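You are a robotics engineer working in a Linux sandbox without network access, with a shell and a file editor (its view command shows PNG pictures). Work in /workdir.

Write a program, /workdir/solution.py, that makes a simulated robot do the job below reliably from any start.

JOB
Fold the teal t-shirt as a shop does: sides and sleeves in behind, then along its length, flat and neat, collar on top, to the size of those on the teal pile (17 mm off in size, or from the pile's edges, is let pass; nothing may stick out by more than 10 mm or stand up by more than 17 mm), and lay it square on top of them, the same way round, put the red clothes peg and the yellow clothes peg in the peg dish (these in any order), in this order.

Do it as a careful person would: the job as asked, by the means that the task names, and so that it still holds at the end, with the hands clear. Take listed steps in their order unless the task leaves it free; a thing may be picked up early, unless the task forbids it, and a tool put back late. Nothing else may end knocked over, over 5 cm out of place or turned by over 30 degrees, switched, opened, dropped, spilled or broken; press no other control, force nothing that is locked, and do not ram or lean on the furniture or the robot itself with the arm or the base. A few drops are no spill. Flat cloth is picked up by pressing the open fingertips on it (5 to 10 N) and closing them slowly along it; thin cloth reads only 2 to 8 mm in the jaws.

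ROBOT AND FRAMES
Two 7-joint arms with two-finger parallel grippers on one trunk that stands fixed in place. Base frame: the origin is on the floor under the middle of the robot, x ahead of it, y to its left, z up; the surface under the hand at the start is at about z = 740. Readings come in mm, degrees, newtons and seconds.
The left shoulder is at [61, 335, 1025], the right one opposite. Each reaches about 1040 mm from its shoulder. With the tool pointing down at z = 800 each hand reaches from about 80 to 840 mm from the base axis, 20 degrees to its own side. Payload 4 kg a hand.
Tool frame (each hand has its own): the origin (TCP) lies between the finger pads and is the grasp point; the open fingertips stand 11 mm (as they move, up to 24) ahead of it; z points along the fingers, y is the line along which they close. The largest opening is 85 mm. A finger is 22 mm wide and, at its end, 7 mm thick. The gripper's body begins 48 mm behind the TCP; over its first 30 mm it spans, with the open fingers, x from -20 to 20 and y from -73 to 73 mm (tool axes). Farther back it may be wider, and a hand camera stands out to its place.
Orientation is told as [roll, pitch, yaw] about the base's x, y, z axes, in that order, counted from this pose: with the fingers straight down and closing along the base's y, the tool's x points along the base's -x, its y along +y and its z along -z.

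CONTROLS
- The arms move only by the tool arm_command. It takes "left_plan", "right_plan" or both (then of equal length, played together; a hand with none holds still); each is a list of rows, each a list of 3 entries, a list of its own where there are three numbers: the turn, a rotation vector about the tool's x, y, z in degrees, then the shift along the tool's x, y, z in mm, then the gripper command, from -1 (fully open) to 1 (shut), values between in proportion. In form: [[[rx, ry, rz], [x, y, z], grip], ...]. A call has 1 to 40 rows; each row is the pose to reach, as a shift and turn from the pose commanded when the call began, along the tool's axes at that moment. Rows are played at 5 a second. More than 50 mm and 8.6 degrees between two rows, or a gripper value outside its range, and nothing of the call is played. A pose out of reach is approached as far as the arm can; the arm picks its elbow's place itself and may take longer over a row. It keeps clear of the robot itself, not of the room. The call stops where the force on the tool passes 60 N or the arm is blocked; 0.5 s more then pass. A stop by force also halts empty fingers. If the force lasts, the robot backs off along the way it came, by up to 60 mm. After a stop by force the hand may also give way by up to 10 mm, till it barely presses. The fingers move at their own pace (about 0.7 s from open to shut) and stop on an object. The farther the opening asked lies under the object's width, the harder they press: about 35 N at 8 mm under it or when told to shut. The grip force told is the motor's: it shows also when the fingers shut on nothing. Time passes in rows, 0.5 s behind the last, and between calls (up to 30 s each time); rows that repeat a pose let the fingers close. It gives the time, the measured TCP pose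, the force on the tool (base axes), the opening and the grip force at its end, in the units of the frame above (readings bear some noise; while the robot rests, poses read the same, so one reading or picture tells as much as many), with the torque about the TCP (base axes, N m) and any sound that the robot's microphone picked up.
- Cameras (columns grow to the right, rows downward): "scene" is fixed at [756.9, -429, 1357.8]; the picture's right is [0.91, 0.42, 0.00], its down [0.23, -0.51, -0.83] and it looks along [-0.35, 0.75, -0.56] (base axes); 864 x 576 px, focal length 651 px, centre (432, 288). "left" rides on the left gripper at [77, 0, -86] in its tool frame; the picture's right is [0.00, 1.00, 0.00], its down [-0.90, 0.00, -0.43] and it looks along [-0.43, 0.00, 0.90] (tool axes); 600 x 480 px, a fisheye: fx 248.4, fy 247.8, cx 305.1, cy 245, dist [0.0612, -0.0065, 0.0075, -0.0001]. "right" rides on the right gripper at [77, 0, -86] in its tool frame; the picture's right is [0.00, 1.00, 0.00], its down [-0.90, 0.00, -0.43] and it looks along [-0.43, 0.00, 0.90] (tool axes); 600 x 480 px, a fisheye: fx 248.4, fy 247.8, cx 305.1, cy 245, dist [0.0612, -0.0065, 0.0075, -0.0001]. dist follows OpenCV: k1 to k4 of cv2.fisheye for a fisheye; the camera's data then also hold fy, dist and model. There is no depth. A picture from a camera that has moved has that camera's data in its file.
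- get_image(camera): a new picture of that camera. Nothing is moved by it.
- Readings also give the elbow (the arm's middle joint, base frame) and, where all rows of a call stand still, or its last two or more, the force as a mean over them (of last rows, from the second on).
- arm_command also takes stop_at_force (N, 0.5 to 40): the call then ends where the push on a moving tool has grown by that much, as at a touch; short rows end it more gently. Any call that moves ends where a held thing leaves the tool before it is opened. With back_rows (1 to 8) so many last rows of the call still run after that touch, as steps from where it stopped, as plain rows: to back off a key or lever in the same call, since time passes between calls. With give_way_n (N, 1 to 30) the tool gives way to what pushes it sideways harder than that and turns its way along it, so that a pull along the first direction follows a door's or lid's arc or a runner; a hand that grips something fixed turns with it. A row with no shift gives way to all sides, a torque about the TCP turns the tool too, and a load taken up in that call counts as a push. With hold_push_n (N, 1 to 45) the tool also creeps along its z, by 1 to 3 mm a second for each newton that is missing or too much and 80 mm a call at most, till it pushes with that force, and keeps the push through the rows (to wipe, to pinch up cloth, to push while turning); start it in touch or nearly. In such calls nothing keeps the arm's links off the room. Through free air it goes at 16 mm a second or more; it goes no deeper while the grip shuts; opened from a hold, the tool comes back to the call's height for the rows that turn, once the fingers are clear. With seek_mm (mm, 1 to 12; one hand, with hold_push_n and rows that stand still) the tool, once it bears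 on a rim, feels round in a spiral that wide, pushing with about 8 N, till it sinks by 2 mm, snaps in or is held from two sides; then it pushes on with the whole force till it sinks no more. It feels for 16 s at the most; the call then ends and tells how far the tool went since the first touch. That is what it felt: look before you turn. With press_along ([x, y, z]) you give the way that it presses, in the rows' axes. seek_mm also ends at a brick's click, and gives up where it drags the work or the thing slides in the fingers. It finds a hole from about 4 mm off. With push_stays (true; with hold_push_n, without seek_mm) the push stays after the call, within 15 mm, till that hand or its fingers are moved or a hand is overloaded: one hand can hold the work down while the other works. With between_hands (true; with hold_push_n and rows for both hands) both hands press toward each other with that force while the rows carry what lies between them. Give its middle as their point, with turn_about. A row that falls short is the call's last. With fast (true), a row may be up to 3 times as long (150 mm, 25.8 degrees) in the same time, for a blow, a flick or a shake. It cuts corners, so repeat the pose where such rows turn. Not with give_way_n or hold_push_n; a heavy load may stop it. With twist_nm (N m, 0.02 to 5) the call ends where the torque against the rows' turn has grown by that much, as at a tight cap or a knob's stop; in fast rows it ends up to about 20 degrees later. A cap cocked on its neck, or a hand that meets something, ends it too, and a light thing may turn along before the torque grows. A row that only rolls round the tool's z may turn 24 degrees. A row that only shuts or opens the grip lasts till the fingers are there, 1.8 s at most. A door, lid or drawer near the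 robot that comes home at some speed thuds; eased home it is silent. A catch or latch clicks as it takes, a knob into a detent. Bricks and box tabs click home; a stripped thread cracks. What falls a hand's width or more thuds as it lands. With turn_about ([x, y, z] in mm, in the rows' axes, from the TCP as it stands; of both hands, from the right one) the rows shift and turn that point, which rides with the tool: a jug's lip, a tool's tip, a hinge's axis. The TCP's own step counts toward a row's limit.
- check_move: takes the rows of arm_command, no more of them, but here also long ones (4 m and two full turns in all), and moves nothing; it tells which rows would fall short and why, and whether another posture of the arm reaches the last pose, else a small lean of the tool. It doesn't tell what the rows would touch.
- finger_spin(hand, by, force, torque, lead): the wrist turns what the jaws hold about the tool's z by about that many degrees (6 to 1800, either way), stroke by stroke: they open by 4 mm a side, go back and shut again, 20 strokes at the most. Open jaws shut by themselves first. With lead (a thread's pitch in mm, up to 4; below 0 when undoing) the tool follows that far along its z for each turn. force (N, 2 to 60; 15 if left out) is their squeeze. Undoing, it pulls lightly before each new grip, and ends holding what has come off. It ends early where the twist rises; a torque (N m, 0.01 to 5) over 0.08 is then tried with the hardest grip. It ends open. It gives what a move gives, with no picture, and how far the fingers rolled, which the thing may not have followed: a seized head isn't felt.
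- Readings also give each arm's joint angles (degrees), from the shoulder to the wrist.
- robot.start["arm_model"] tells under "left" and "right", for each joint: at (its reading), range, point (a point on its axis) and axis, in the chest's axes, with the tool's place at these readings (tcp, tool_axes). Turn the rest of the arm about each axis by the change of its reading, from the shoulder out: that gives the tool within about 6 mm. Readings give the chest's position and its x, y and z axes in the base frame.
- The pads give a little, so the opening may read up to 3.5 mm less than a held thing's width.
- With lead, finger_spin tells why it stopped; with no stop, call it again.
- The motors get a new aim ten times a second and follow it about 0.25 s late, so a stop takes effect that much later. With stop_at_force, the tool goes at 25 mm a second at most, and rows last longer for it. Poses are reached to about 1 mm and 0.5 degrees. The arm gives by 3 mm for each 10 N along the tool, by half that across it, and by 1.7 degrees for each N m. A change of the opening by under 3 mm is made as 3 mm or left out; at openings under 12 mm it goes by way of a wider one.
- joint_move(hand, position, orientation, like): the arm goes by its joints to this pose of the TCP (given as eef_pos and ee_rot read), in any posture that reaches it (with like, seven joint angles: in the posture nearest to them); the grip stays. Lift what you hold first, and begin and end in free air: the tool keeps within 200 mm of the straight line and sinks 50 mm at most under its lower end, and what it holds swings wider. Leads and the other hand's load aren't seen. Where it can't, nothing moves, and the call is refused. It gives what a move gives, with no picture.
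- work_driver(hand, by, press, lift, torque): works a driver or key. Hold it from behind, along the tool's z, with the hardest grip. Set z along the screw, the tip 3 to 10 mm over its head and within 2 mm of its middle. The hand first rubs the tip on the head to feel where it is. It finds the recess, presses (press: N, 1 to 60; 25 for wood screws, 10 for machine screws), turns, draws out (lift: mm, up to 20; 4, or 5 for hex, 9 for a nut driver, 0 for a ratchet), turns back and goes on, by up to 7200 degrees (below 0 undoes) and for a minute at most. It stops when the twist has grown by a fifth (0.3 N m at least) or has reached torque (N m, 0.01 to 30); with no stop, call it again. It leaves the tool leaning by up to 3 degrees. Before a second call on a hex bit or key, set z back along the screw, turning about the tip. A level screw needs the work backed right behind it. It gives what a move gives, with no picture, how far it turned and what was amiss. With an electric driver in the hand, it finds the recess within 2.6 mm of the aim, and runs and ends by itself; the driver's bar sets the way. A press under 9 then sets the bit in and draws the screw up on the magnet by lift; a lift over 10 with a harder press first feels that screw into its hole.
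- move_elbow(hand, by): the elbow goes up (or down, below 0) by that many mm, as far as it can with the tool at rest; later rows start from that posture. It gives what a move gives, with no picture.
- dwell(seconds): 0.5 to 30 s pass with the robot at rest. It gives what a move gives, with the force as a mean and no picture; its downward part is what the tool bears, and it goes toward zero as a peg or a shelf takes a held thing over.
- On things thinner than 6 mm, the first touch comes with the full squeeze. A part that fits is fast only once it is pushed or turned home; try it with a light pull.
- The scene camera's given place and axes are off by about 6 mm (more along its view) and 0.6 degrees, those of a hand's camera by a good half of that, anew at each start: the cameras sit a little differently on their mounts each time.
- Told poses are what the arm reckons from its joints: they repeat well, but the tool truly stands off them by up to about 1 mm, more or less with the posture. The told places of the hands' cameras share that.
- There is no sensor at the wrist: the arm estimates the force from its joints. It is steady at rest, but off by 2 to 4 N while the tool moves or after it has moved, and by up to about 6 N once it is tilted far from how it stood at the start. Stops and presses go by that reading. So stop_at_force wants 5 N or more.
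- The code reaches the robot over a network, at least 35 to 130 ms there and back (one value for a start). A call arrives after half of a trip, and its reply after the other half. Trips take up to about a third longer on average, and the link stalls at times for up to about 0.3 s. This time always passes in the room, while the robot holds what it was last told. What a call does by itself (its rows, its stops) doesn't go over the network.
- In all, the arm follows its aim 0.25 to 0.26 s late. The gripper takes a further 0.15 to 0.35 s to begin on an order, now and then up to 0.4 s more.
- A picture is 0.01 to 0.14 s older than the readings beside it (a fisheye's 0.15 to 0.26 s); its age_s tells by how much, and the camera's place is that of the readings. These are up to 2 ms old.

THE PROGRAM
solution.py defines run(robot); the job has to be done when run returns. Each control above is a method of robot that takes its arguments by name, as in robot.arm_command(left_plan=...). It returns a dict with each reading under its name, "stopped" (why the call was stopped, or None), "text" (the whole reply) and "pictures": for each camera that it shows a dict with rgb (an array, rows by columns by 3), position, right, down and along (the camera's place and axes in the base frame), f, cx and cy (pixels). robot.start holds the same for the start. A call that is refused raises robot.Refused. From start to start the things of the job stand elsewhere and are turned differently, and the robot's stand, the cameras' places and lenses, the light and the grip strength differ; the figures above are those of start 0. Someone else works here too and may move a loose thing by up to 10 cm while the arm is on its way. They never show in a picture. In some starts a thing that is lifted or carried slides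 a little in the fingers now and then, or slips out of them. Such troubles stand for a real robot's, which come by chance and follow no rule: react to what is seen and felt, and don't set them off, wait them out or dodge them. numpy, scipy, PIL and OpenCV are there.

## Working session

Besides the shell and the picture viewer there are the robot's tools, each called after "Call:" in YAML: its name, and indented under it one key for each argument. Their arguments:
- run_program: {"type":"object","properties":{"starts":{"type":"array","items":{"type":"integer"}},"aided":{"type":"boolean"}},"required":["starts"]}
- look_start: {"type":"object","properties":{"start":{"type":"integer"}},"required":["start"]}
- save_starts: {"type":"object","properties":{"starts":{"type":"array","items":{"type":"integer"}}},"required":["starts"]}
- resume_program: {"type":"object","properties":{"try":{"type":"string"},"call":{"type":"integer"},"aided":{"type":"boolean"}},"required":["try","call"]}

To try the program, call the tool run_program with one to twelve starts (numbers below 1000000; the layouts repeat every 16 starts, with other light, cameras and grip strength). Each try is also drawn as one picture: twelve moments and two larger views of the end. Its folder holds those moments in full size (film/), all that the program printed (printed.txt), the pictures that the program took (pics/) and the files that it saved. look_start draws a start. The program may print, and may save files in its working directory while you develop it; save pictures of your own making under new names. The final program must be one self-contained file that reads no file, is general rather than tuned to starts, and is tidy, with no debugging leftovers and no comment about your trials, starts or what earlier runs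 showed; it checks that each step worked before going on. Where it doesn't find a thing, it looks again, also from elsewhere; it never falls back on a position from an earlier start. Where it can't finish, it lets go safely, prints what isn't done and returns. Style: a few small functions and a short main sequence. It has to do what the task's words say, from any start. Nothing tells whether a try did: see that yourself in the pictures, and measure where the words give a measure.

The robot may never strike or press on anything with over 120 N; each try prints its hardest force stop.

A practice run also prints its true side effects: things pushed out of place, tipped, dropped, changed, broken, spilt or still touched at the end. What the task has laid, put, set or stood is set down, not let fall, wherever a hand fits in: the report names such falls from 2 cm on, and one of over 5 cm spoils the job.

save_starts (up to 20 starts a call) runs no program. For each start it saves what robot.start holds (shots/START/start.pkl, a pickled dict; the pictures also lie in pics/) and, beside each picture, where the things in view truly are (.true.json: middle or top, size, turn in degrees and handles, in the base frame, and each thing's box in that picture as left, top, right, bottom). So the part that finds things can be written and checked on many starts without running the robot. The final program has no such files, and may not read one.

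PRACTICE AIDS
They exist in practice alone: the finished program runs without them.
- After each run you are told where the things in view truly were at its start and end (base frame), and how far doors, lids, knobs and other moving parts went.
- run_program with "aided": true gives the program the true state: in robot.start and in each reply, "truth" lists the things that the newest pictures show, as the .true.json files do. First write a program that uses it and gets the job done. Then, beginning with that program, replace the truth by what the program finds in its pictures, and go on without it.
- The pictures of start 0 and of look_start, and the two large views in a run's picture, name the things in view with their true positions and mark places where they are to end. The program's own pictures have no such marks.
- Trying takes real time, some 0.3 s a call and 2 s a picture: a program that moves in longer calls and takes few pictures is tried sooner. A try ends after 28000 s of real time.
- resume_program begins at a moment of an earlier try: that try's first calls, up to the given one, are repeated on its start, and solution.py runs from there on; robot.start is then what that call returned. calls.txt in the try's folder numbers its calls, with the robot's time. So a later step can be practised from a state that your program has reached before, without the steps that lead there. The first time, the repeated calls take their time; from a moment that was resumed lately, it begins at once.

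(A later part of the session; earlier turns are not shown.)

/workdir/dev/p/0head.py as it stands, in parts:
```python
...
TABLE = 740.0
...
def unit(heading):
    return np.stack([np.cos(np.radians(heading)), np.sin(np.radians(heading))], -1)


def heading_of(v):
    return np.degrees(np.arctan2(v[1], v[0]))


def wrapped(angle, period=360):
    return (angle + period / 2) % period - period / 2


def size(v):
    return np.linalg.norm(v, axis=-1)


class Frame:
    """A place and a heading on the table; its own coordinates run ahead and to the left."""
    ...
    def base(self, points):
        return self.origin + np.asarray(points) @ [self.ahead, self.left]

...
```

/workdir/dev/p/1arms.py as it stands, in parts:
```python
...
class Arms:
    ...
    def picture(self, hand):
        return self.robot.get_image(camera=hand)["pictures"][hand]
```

View /workdir/pics/m.png

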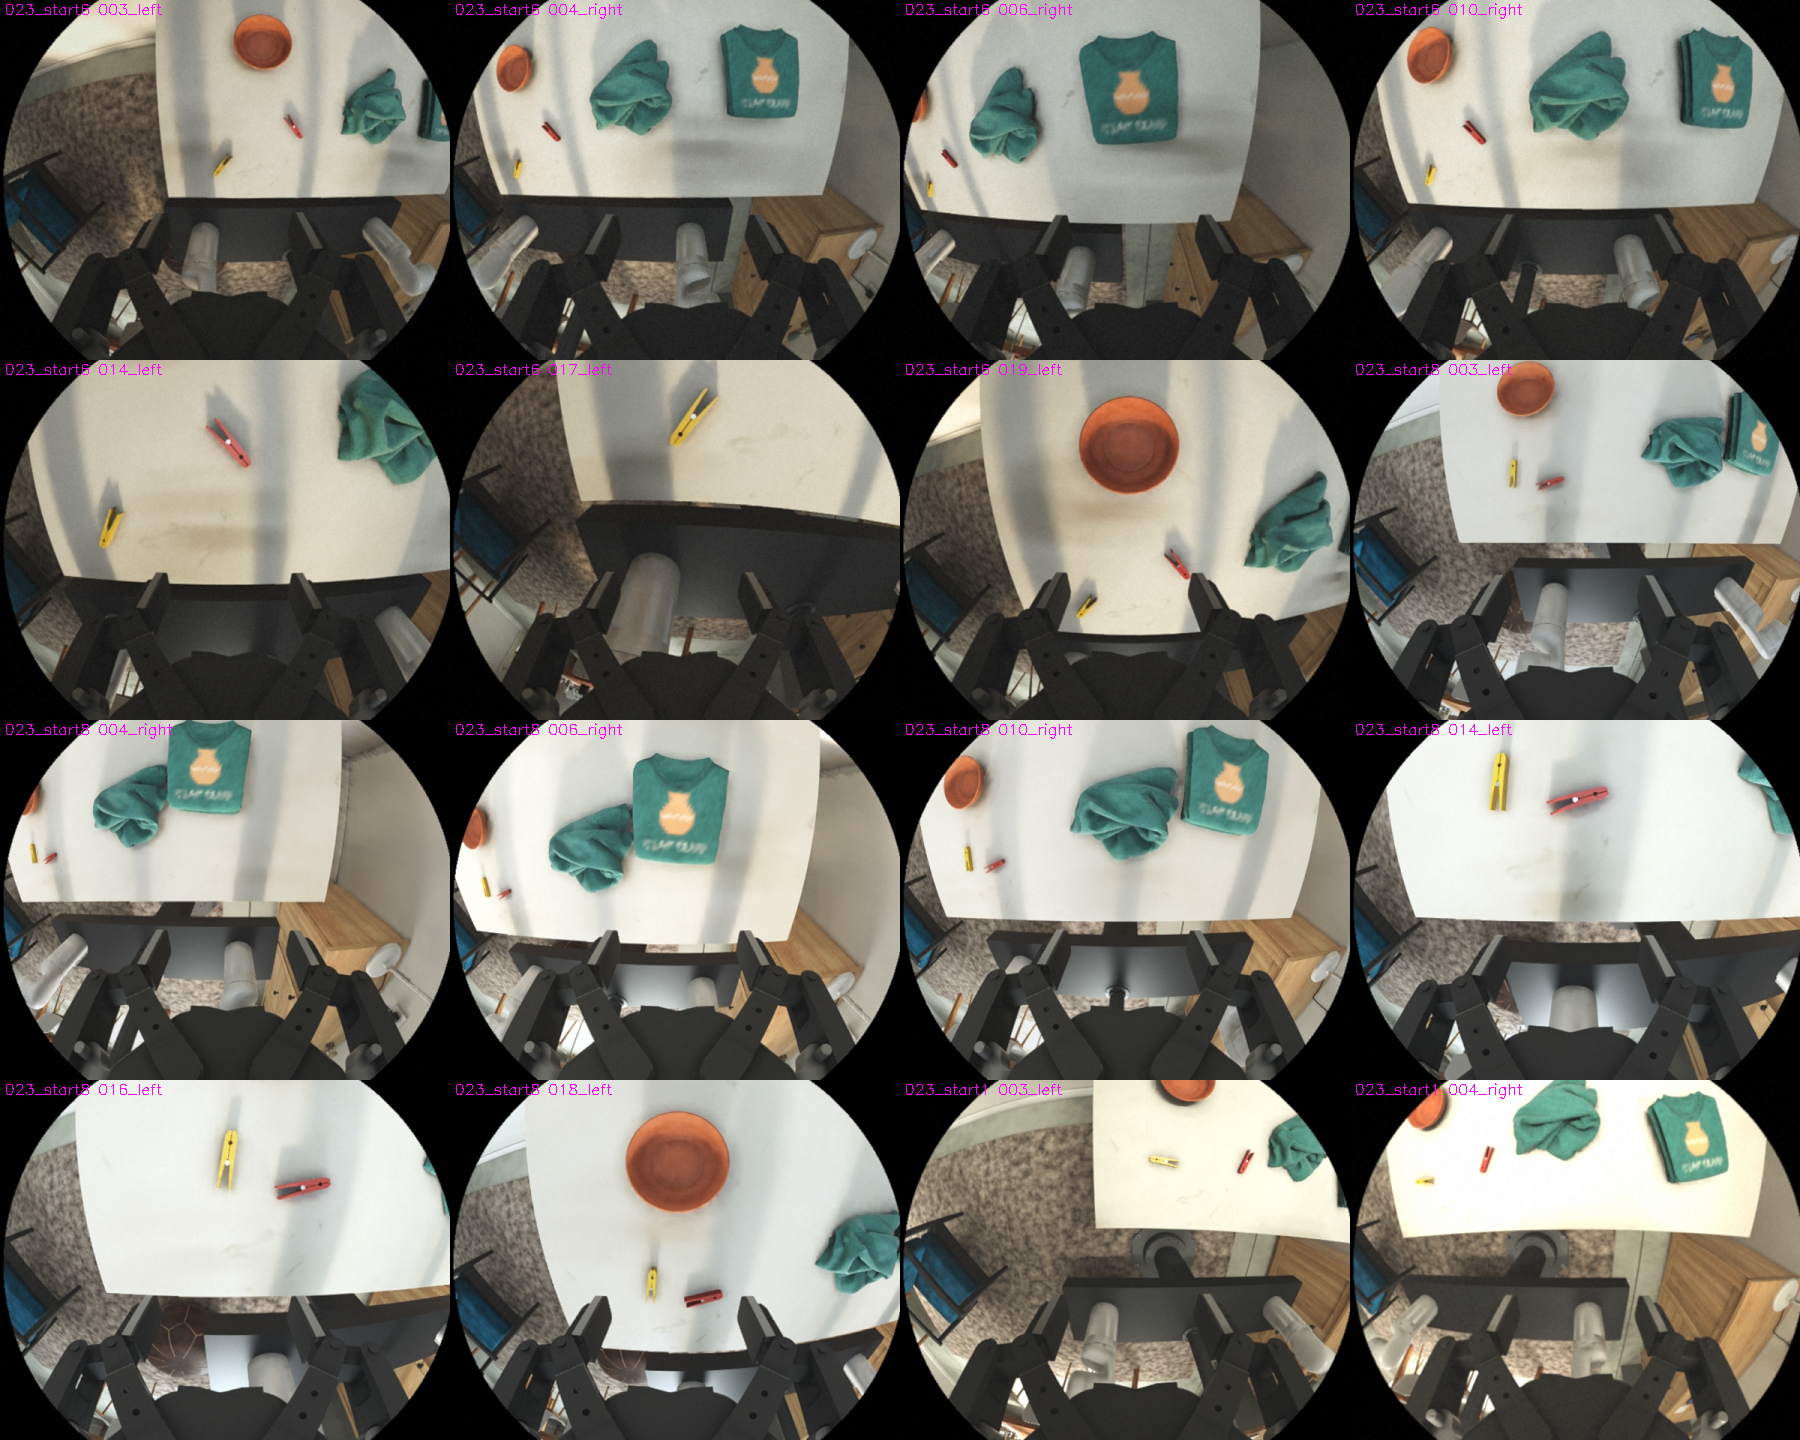

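```bash
cd /workdir/dev/p && cat > 2see.py <<'E'


# ---------------------------------------------------------------- seeing

FINGERS_IN_PICTURE = np.array([(175, 268), (245, 268), (262, 375), (350, 375), (368, 268), (440, 268), (545, 480), (65, 480)])
PEG_HUES = {"red": (-25, 22), "yellow": (32, 75)}
Pile = namedtuple("Pile", "frame length width top")
Dish = namedtuple("Dish", "centre radius")
DISH_RIM = TABLE + 42


def pixels(picture, points):
    x, y, z = ((points - picture["position"]) @ picture[axis] for axis in ("right", "down", "along"))
    off_axis = np.hypot(x, y) + 1e-9
    angle = np.arctan2(off_axis, z)
    scale = angle * np.polyval([*picture["dist"][::-1], 1], angle ** 2) / off_axis
    return np.stack([picture["cx"] + picture["f"] * scale * x, picture["cy"] + picture["fy"] * scale * y], -1)


def disc(radius):
    return cv2.getStructuringElement(cv2.MORPH_ELLIPSE, (2 * radius + 1, 2 * radius + 1))


def area(outline):
    return cv2.contourArea(np.float32(outline))


def middle(outline):
    moments = cv2.moments(np.float32(outline))
    return np.array([moments["m10"], moments["m01"]]) / moments["m00"]


def depth_in(outline, point):
    """How far a point lies inside an outline; below 0 outside."""
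    return cv2.pointPolygonTest(np.float32(outline), (float(point[0]), float(point[1])), True)


def rectangle(frame, length, width):
    return frame.base(np.array([(1, 1), (-1, 1), (-1, -1), (1, -1)]) * [length / 2, width / 2])


class View:
    """A hand camera's picture, redrawn as a map of the plane at height z, with the table's colour as white."""

    def __init__(self, picture, centre, z=TABLE + 4, half=400, cell=2.0):
        self.eye, self.z, self.cell, self.corner = picture["position"], z, cell, np.asarray(centre) - half
        steps = np.arange(0, 2 * half, cell)
        spots = pixels(picture, np.stack(np.meshgrid(self.corner[0] + steps, self.corner[1] + steps, [z]), -1)[:, :, 0]).astype(np.float32)
        clear = cv2.circle(np.zeros(picture["rgb"].shape[:2], np.uint8), (int(picture["cx"]), int(picture["cy"])), 285, 1, -1)
        self.seen = cv2.remap(cv2.fillPoly(clear, [FINGERS_IN_PICTURE], 0), spots, None, cv2.INTER_NEAREST) > 0
        rgb = cv2.remap(cv2.GaussianBlur(picture["rgb"], (0, 0), 0.6), spots, None, cv2.INTER_LINEAR).astype(np.float32) + 1
        pale = rgb.min(2)
        self.rgb = rgb / np.median(rgb[self.seen & (pale > 0.75 * np.percentile(pale[self.seen], 95))], 0)
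        red, green, blue = self.rgb.transpose(2, 0, 1)
        self.teal = self.seen & (green > 1.24 * red) & (green > 0.85 * blue) & (blue > 1.05 * red)
        self.warm = self.seen & (red > 1.35 * blue) & (red > 0.9 * green) & (red > 0.3)

    def outlines(self, mask, least=0):
        """The outlines of a mask's blobs in the base frame, the largest first."""
        found = cv2.findContours(mask.astype(np.uint8), cv2.RETR_EXTERNAL, cv2.CHAIN_APPROX_NONE)[0]
        found = [self.corner + contour[:, 0] * self.cell for contour in found]
        return sorted((outline for outline in found if area(outline) > least), key=area, reverse=True)

    def inside(self, outline):
        cells = np.round((outline - self.corner) / self.cell).astype(np.int32)
        return cv2.fillPoly(np.zeros(self.seen.shape, np.uint8), [cells], 1) > 0

    def moved_to(self, points, z, to):
        """Where points at height z appear on the plane at height `to`."""
        return self.eye[:2] + (points - self.eye[:2]) * (self.eye[2] - to) / (self.eye[2] - z)

    def cloth(self, pile=None):
        """The outlines of teal things, without the pile if that is given."""
        mask = cv2.morphologyEx(self.teal.astype(np.uint8), cv2.MORPH_CLOSE, disc(1))
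        if pile:
            corners = rectangle(pile.frame, pile.length + 22, pile.width + 22)
            corners = np.r_[self.moved_to(corners, TABLE, self.z), self.moved_to(corners, pile.top, self.z)]
            mask[self.inside(cv2.convexHull(np.float32(corners))[:, 0])] = 0
        return self.outlines(cv2.morphologyEx(mask, cv2.MORPH_OPEN, disc(1)), 8000)

    def print_on(self, cloth):
        """The outline of the orange print on a piece of cloth, if it shows."""
        return next(iter(self.outlines(self.warm & self.inside(cloth), 150)), None)

    def table(self):
        """The table's near edge (x) and its left edge (y)."""
        pale = (self.rgb.min(2) > 0.58) & (self.rgb.min(2) > 0.75 * self.rgb.max(2)) & self.seen
        top = self.inside(self.outlines(cv2.morphologyEx(pale.astype(np.uint8), cv2.MORPH_OPEN, disc(6)))[0])
        near = int(np.percentile(top.argmax(1)[top.any(1)], 35))
        left = np.percentile(len(top) - top[::-1, near + 10:near + 130].argmax(0), 50)
        return self.corner + np.array([near, left]) * self.cell

    def dish(self):
        for outline in self.outlines(cv2.morphologyEx(self.warm.astype(np.uint8), cv2.MORPH_OPEN, disc(5)), 9000):
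            centre, radius = cv2.minEnclosingCircle(np.float32(outline))
            red, green, _ = np.median(self.rgb[self.inside(outline)], 0)
            if radius < 100 and area(outline) > 0.8 * np.pi * radius ** 2 and red > 1.45 * green:
                return Dish(np.array(centre), radius)

    def pegs(self, colour):
        """The frames of the pegs of that colour that lie on the bare table."""
        red, green, blue = self.rgb.transpose(2, 0, 1)
        hue = np.degrees(np.arctan2(0.866 * (green - blue), red - (green + blue) / 2))
        tint = (red - blue) / red
        tint -= cv2.medianBlur(np.uint8(np.clip(tint, -0.5, 0.5) * 200 + 100), 2 * int(35 / self.cell) + 1) / 200 - 0.5
        low, high = PEG_HUES[colour]
        mask = (self.seen & (tint > 0.13) & (red > 0.2) & (hue > low) & (hue < high)).astype(np.uint8)
        found = []
        for outline in self.outlines(cv2.morphologyEx(mask, cv2.MORPH_CLOSE, disc(int(6 / self.cell))), 350):
            centre, sides, _ = cv2.minAreaRect(np.float32(outline))
            around = self.inside(centre + (outline - centre) * 2) & ~self.inside(centre + (outline - centre) * 1.6) & self.seen
            if 50 < max(sides) < 100 and min(sides) < 42 and around.any() and np.median(self.rgb[around].min(1)) > 0.55:
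                moments = cv2.moments(np.float32(outline))
                heading = np.degrees(np.arctan2(2 * moments["mu11"], moments["mu20"] - moments["mu02"])) / 2
                own = Frame(middle(outline), heading).own(outline)
                found.append(Frame(middle(outline) + unit(heading) * (own[:, 0].max() + own[:, 0].min()) / 2, heading))
        return found


def crowding(values):
    """Where values crowd most, and how much they crowd."""
    counts, edges = np.histogram(values, np.arange(-600, 600.5))
    counts = cv2.GaussianBlur(counts.astype(float), (0, 0), 2.0).ravel()
    return edges[counts.argmax()] + 0.5, (counts ** 2).sum()


def squared_up(outline, centre, heading, spread=40):
    """The frame in which an outline's straight edges run ahead and across; its origin stays at centre."""
    frames = [Frame(centre, heading + turn) for turn in np.arange(-spread, spread, 0.5)]
    return max(frames, key=lambda frame: sum(crowding(values)[1] for values in frame.own(outline).T))


def pile_in(view, top):
    """The pile in a view drawn at the height of its top: a rectangle with the print nearer to the collar than the lettering."""
    for cloth in view.cloth():
        mark = view.print_on(cloth)
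        if mark is None or area(mark) < 1500:
            continue
        centre = middle(mark)
        lettering = view.inside(cloth) & (view.rgb.min(2) > 0.55) & ~view.inside(centre + (mark - centre) * 1.25)
        lettering &= cv2.erode(view.inside(cloth).astype(np.uint8), disc(int(10 / view.cell))) > 0
        if lettering.any():
            away = centre - view.corner - np.argwhere(lettering)[:, ::-1].mean(0) * view.cell
            frame = squared_up(cloth[size(cloth - centre) < 180], centre, heading_of(away), 25)
            ahead, left = frame.own(cloth).T
            rear, right, left_edge = (crowding(values)[0] for values in (ahead[ahead < 0], left[left < 0], left[left > 0]))
            front = ahead[np.abs(left) < 75].max()
            return Pile(Frame(frame.base([(front + rear) / 2, (right + left_edge) / 2]), frame.heading), front - rear, left_edge - right, top)
E
cd /workdir; cat > dev/t1.py <<'E'
import sys,glob,json,time; sys.path.insert(0,'dev')
exec(''.join(open('dev/p/'+f).read() for f in ('0head.py','1arms.py','2see.py')))
from cam import load as _load
def load(f):
    p=_load(f)
    for k in ('position','right','down','along','dist'):
        if k in p: p[k]=np.array(p[k])
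    return p
def R(v,n=0): return np.round(v,n).tolist() if n else np.round(v).astype(int).tolist()
if __name__=='__main__':
  PT={0:(571,-325,-113),1:(616,-579,-71),2:(667,-279,-92),3:(601,-460,-88),4:(444,-521,-103),5:(426,-359,-116),6:(554,-492,-86),7:(453,-368,-96),8:(612,-251,-95),12:(595,-442,-66),13:(547,-396,-63),14:(488,-633,-94),15:(646,-441,-62)}
  for i in range(16):
    fs=[f for f in sorted(glob.glob(f'runs/02[34]_start{i}/pics/*.png')) if '/000_' not in f]
    P=[load(f) for f in fs]
    th=json.load(open(f'shots/{i}/pics/000_scene.true.json'))['things']
    pegs=[t for t in th if t['name']=='clothes peg']; dish=[t for t in th if t['name']=='dish'][0]['top'][:2]
    v=View(P[0],(550,250),TABLE+10,450)
    def perr(fr):
        t=min(pegs,key=lambda t:size(fr.origin-t['centre'][:2])); return R(np.r_[fr.origin-t['centre'][:2],wrapped(fr.heading-t['yaw'],180)])
    d=View(P[0],(550,250),DISH_RIM,450).dish()
    s=f"{i} table {R(View(P[0],(550,250),TABLE,450).table())} dish {d and R(np.r_[d.centre-dish,d.radius])} pegs {[[perr(f) for f in v.pegs(c)] for c in PEG_HUES]}"
    p=pile_in(View(P[1],(550,-420),802,450),802)
    s+=f" pile0 {p and R(np.r_[p.frame.origin-PT.get(i,(0,0,-90))[:2],p.frame.heading-PT.get(i,(0,0,-90))[2]-90,p.length,p.width])}"
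    if len(P)>2:
        p=pile_in(View(P[2],PT[i][:2],802,200,1.0),802)
        s+=f" | pile {R(np.r_[p.frame.origin-PT[i][:2],p.frame.heading-PT[i][2]-90,p.length,p.width],1)}"
        s+=f" pegs {[[perr(f) for c in PEG_HUES for f in View(q,q['position'][:2],TABLE+13,70,0.7).pegs(c)] for q in P[4:6]]}"
        d=View(P[6],dish,DISH_RIM,150,1.0).dish(); s+=f" dish {d and R(np.r_[d.centre-dish,d.radius])}"
    print(s)
E
time python dev/t1.py
```

```text
0 table [350, 636] dish [-11, 0, 68] pegs [[[-3, 1, 1]], [[-1, -3, 0]]] pile0 [-8, 1, -1, 215, 174] | pile [-4.8, -0.3, -0.7, 212.4, 174.0] pegs [[[-1, 1, 0], [6, -7, 2]], [[-2, 2, 1]]] dish [-1, 2, 65]
1 table [354, 340] dish None pegs [[[2, 1, -1]], [[3, 1, 0]]] pile0 [-10, 15, 1, 206, 186]
2 table [300, 650] dish [3, 0, 71] pegs [[[2, 0, 0]], [[3, 2, -1]]] pile0 None | pile [-2.1, 4.6, -0.6, 208.6, 171.0] pegs [[[1, -1, 1]], [[1, 3, 0]]] dish [1, 1, 70]
3 table [252, 536] dish [-9, -1, 68] pegs [[[-4, 1, 0]], [[-1, -2, 2]]] pile0 [-6, 4, 2, 217, 180] | pile [-2.3, 2.4, -1.4, 213.6, 175.0] pegs [[[-5, 1, 0]], [[-6, 1, 0]]] dish [-3, 0, 65]
4 table [252, 444] dish [-5, 7, 67] pegs [[[-1, 7, 1]], [[-2, 5, 0]]] pile0 [0, 9, 2, 208, 180] | pile [-2.8, -0.5, -0.1, 208.1, 171.0] pegs [[[0, 5, 0]], [[-2, 6, 0]]] dish [-1, 5, 66]
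5 table [200, 652] dish [2, 4, 69] pegs [[[1, 4, 0]], [[0, 8, -2]]] pile0 [5, 4, 1, 210, 175] | pile [3.0, 1.4, 0.3, 210.9, 173.0] pegs [[[4, 3, 1]], [[3, 2, 0]]] dish [2, 3, 69]
6 table [200, 438] dish [-7, 1, 69] pegs [[[-3, 1, 1]], [[-1, 1, -1]]] pile0 [0, 1, 2, 212, 183] | pile [-0.3, -2.1, -0.1, 213.0, 175.0] pegs [[[-2, 0, 0]], [[-4, 0, -1]]] dish [-3, 1, 66]
7 table [204, 632] dish [-1, -3, 68] pegs [[[3, -4, 0]], [[2, -7, 0]]] pile0 [3, 4, 1, 210, 176] | pile [0.5, 2.3, 0.2, 211.4, 174.0] pegs [[[1, -1, 0]], [[0, -1, 1]]] dish [1, -1, 67]
8 table [248, 646] dish [-1, -1, 70] pegs [[[0, 0, 0]], [[0, 1, 0]]] pile0 None | pile [-0.5, 2.6, -1.2, 207.9, 172.0] pegs [[[1, 2, 0]], [[1, 2, 0]]] dish [1, 2, 68]
9 table [352, 344] dish [-1, 4, 71] pegs [[[1, 1, -2]], [[1, 2, -1], [237, 343, 0]]] pile0 [566, -630, -23, 222, 185]
10 table [298, 546] dish [-4, 5, 69] pegs [[[-2, 7, 0]], [[-3, 7, -1]]] pile0 None
11 table [206, 388] dish [4, 4, 68] pegs [[[6, 2, 0]], [[3, 1, 1]]] pile0 None
12 table [250, 486] dish [-5, -1, 69] pegs [[[-1, -2, 0]], [[1, -4, 1]]] pile0 [-4, 7, 0, 209, 176] | pile [-1.3, 2.7, -0.7, 211.2, 173.0] pegs [[[-3, -2, 0]], [[-3, -2, 0]]] dish [-3, -3, 67]
13 table [254, 494] dish [3, 5, 69] pegs [[[5, 5, -1]], [[2, 4, 0]]] pile0 None | pile [-5.6, -0.4, 0.1, 208.0, 171.0] pegs [[[4, 3, 0]], [[4, 5, 0]]] dish [4, 2, 68]
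14 table [248, 340] dish [-1, 0, 70] pegs [[[1, -2, 0]], [[0, -4, -1]]] pile0 [1, 5, 0, 213, 195]
15 table [298, 490] dish None pegs [[[-2, 1, 1]], [[-3, 2, 0]]] pile0 [-7, 4, 2, 213, 181]
real	0m4.975s
user	0m4.584s
sys	0m0.471s
```

```bash
cd /workdir; python - <<'E'
import json
for r in ('023_start0','023_start5','024_start12','023_start8'):
    for t in json.load(open(f'runs/{r}/truth.json'))['folded teal t-shirt']: print(r,{k:v for k,v in t.items() if k not in('name','box')})
E
python - <<'E'
exec(open('dev/t1.py').read().split("if __name__")[0])
ims=[]
for r,c,a in (('023_start0',(571,-325),-23),('023_start5',(426,-359),-26),('023_start8',(612,-251),-5)):
    fs=[f for f in sorted(glob.glob(f'runs/{r}/pics/*.png')) if '/000_' not in f]
    v=View(load(fs[2]),c,802,150,0.5)
    im=np.uint8(np.clip(v.rgb*230,0,255))[...,::-1].copy()
    cv2.polylines(im,[np.int32((rectangle(Frame(c,a),229,189)-v.corner)/v.cell)],True,(0,0,255),1)
    ims.append(im.transpose(1,0,2)[::-1,::-1])
cv2.imwrite('pics/m.png',np.hstack(ims))
E
```

```text
023_start0 {'centre': [571.0, -325.0, 792.0], 'size': [189.0, 229.0, 21.0], 'yaw': -113.0, 'tilt': 0, 'foot_top_z': [782.0, 802.0]}
023_start0 {'centre': [576.0, -321.0, 771.0], 'size': [189.0, 229.0, 21.0], 'yaw': -112.0, 'tilt': 0, 'foot_top_z': [758.0, 783.0]}
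023_start0 {'centre': [568.0, -323.0, 750.0], 'size': [189.0, 229.0, 21.0], 'yaw': -115.0, 'tilt': 0, 'foot_top_z': [738.0, 762.0]}
023_start5 {'centre': [426.0, -359.0, 792.0], 'size': [189.0, 229.0, 21.0], 'yaw': -116.0, 'tilt': 0, 'foot_top_z': [782.0, 802.0]}
023_start5 {'centre': [431.0, -353.0, 771.0], 'size': [189.0, 229.0, 21.0], 'yaw': -114.0, 'tilt': 0, 'foot_top_z': [758.0, 783.0]}
023_start5 {'centre': [423.0, -356.0, 750.0], 'size': [189.0, 229.0, 21.0], 'yaw': -117.0, 'tilt': 0, 'foot_top_z': [738.0, 762.0]}
024_start12 {'centre': [595.0, -442.0, 792.0], 'size': [189.0, 229.0, 21.0], 'yaw': -66.0, 'tilt': 0, 'foot_top_z': [782.0, 802.0]}
024_start12 {'centre': [598.0, -440.0, 771.0], 'size': [189.0, 229.0, 21.0], 'yaw': -65.0, 'tilt': 0, 'foot_top_z': [758.0, 783.0]}
024_start12 {'centre': [596.0, -446.0, 750.0], 'size': [189.0, 229.0, 21.0], 'yaw': -68.0, 'tilt': 0, 'foot_top_z': [738.0, 762.0]}
023_start8 {'centre': [612.0, -251.0, 792.0], 'size': [189.0, 229.0, 21.0], 'yaw': -95.0, 'tilt': 0, 'foot_top_z': [782.0, 802.0]}
023_start8 {'centre': [618.0, -249.0, 771.0], 'size': [189.0, 229.0, 21.0], 'yaw': -94.0, 'tilt': 0, 'foot_top_z': [758.0, 783.0]}
023_start8 {'centre': [612.0, -257.0, 750.0], 'size': [189.0, 229.0, 21.0], 'yaw': -97.0, 'tilt': 0, 'foot_top_z': [738.0, 762.0]}
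```

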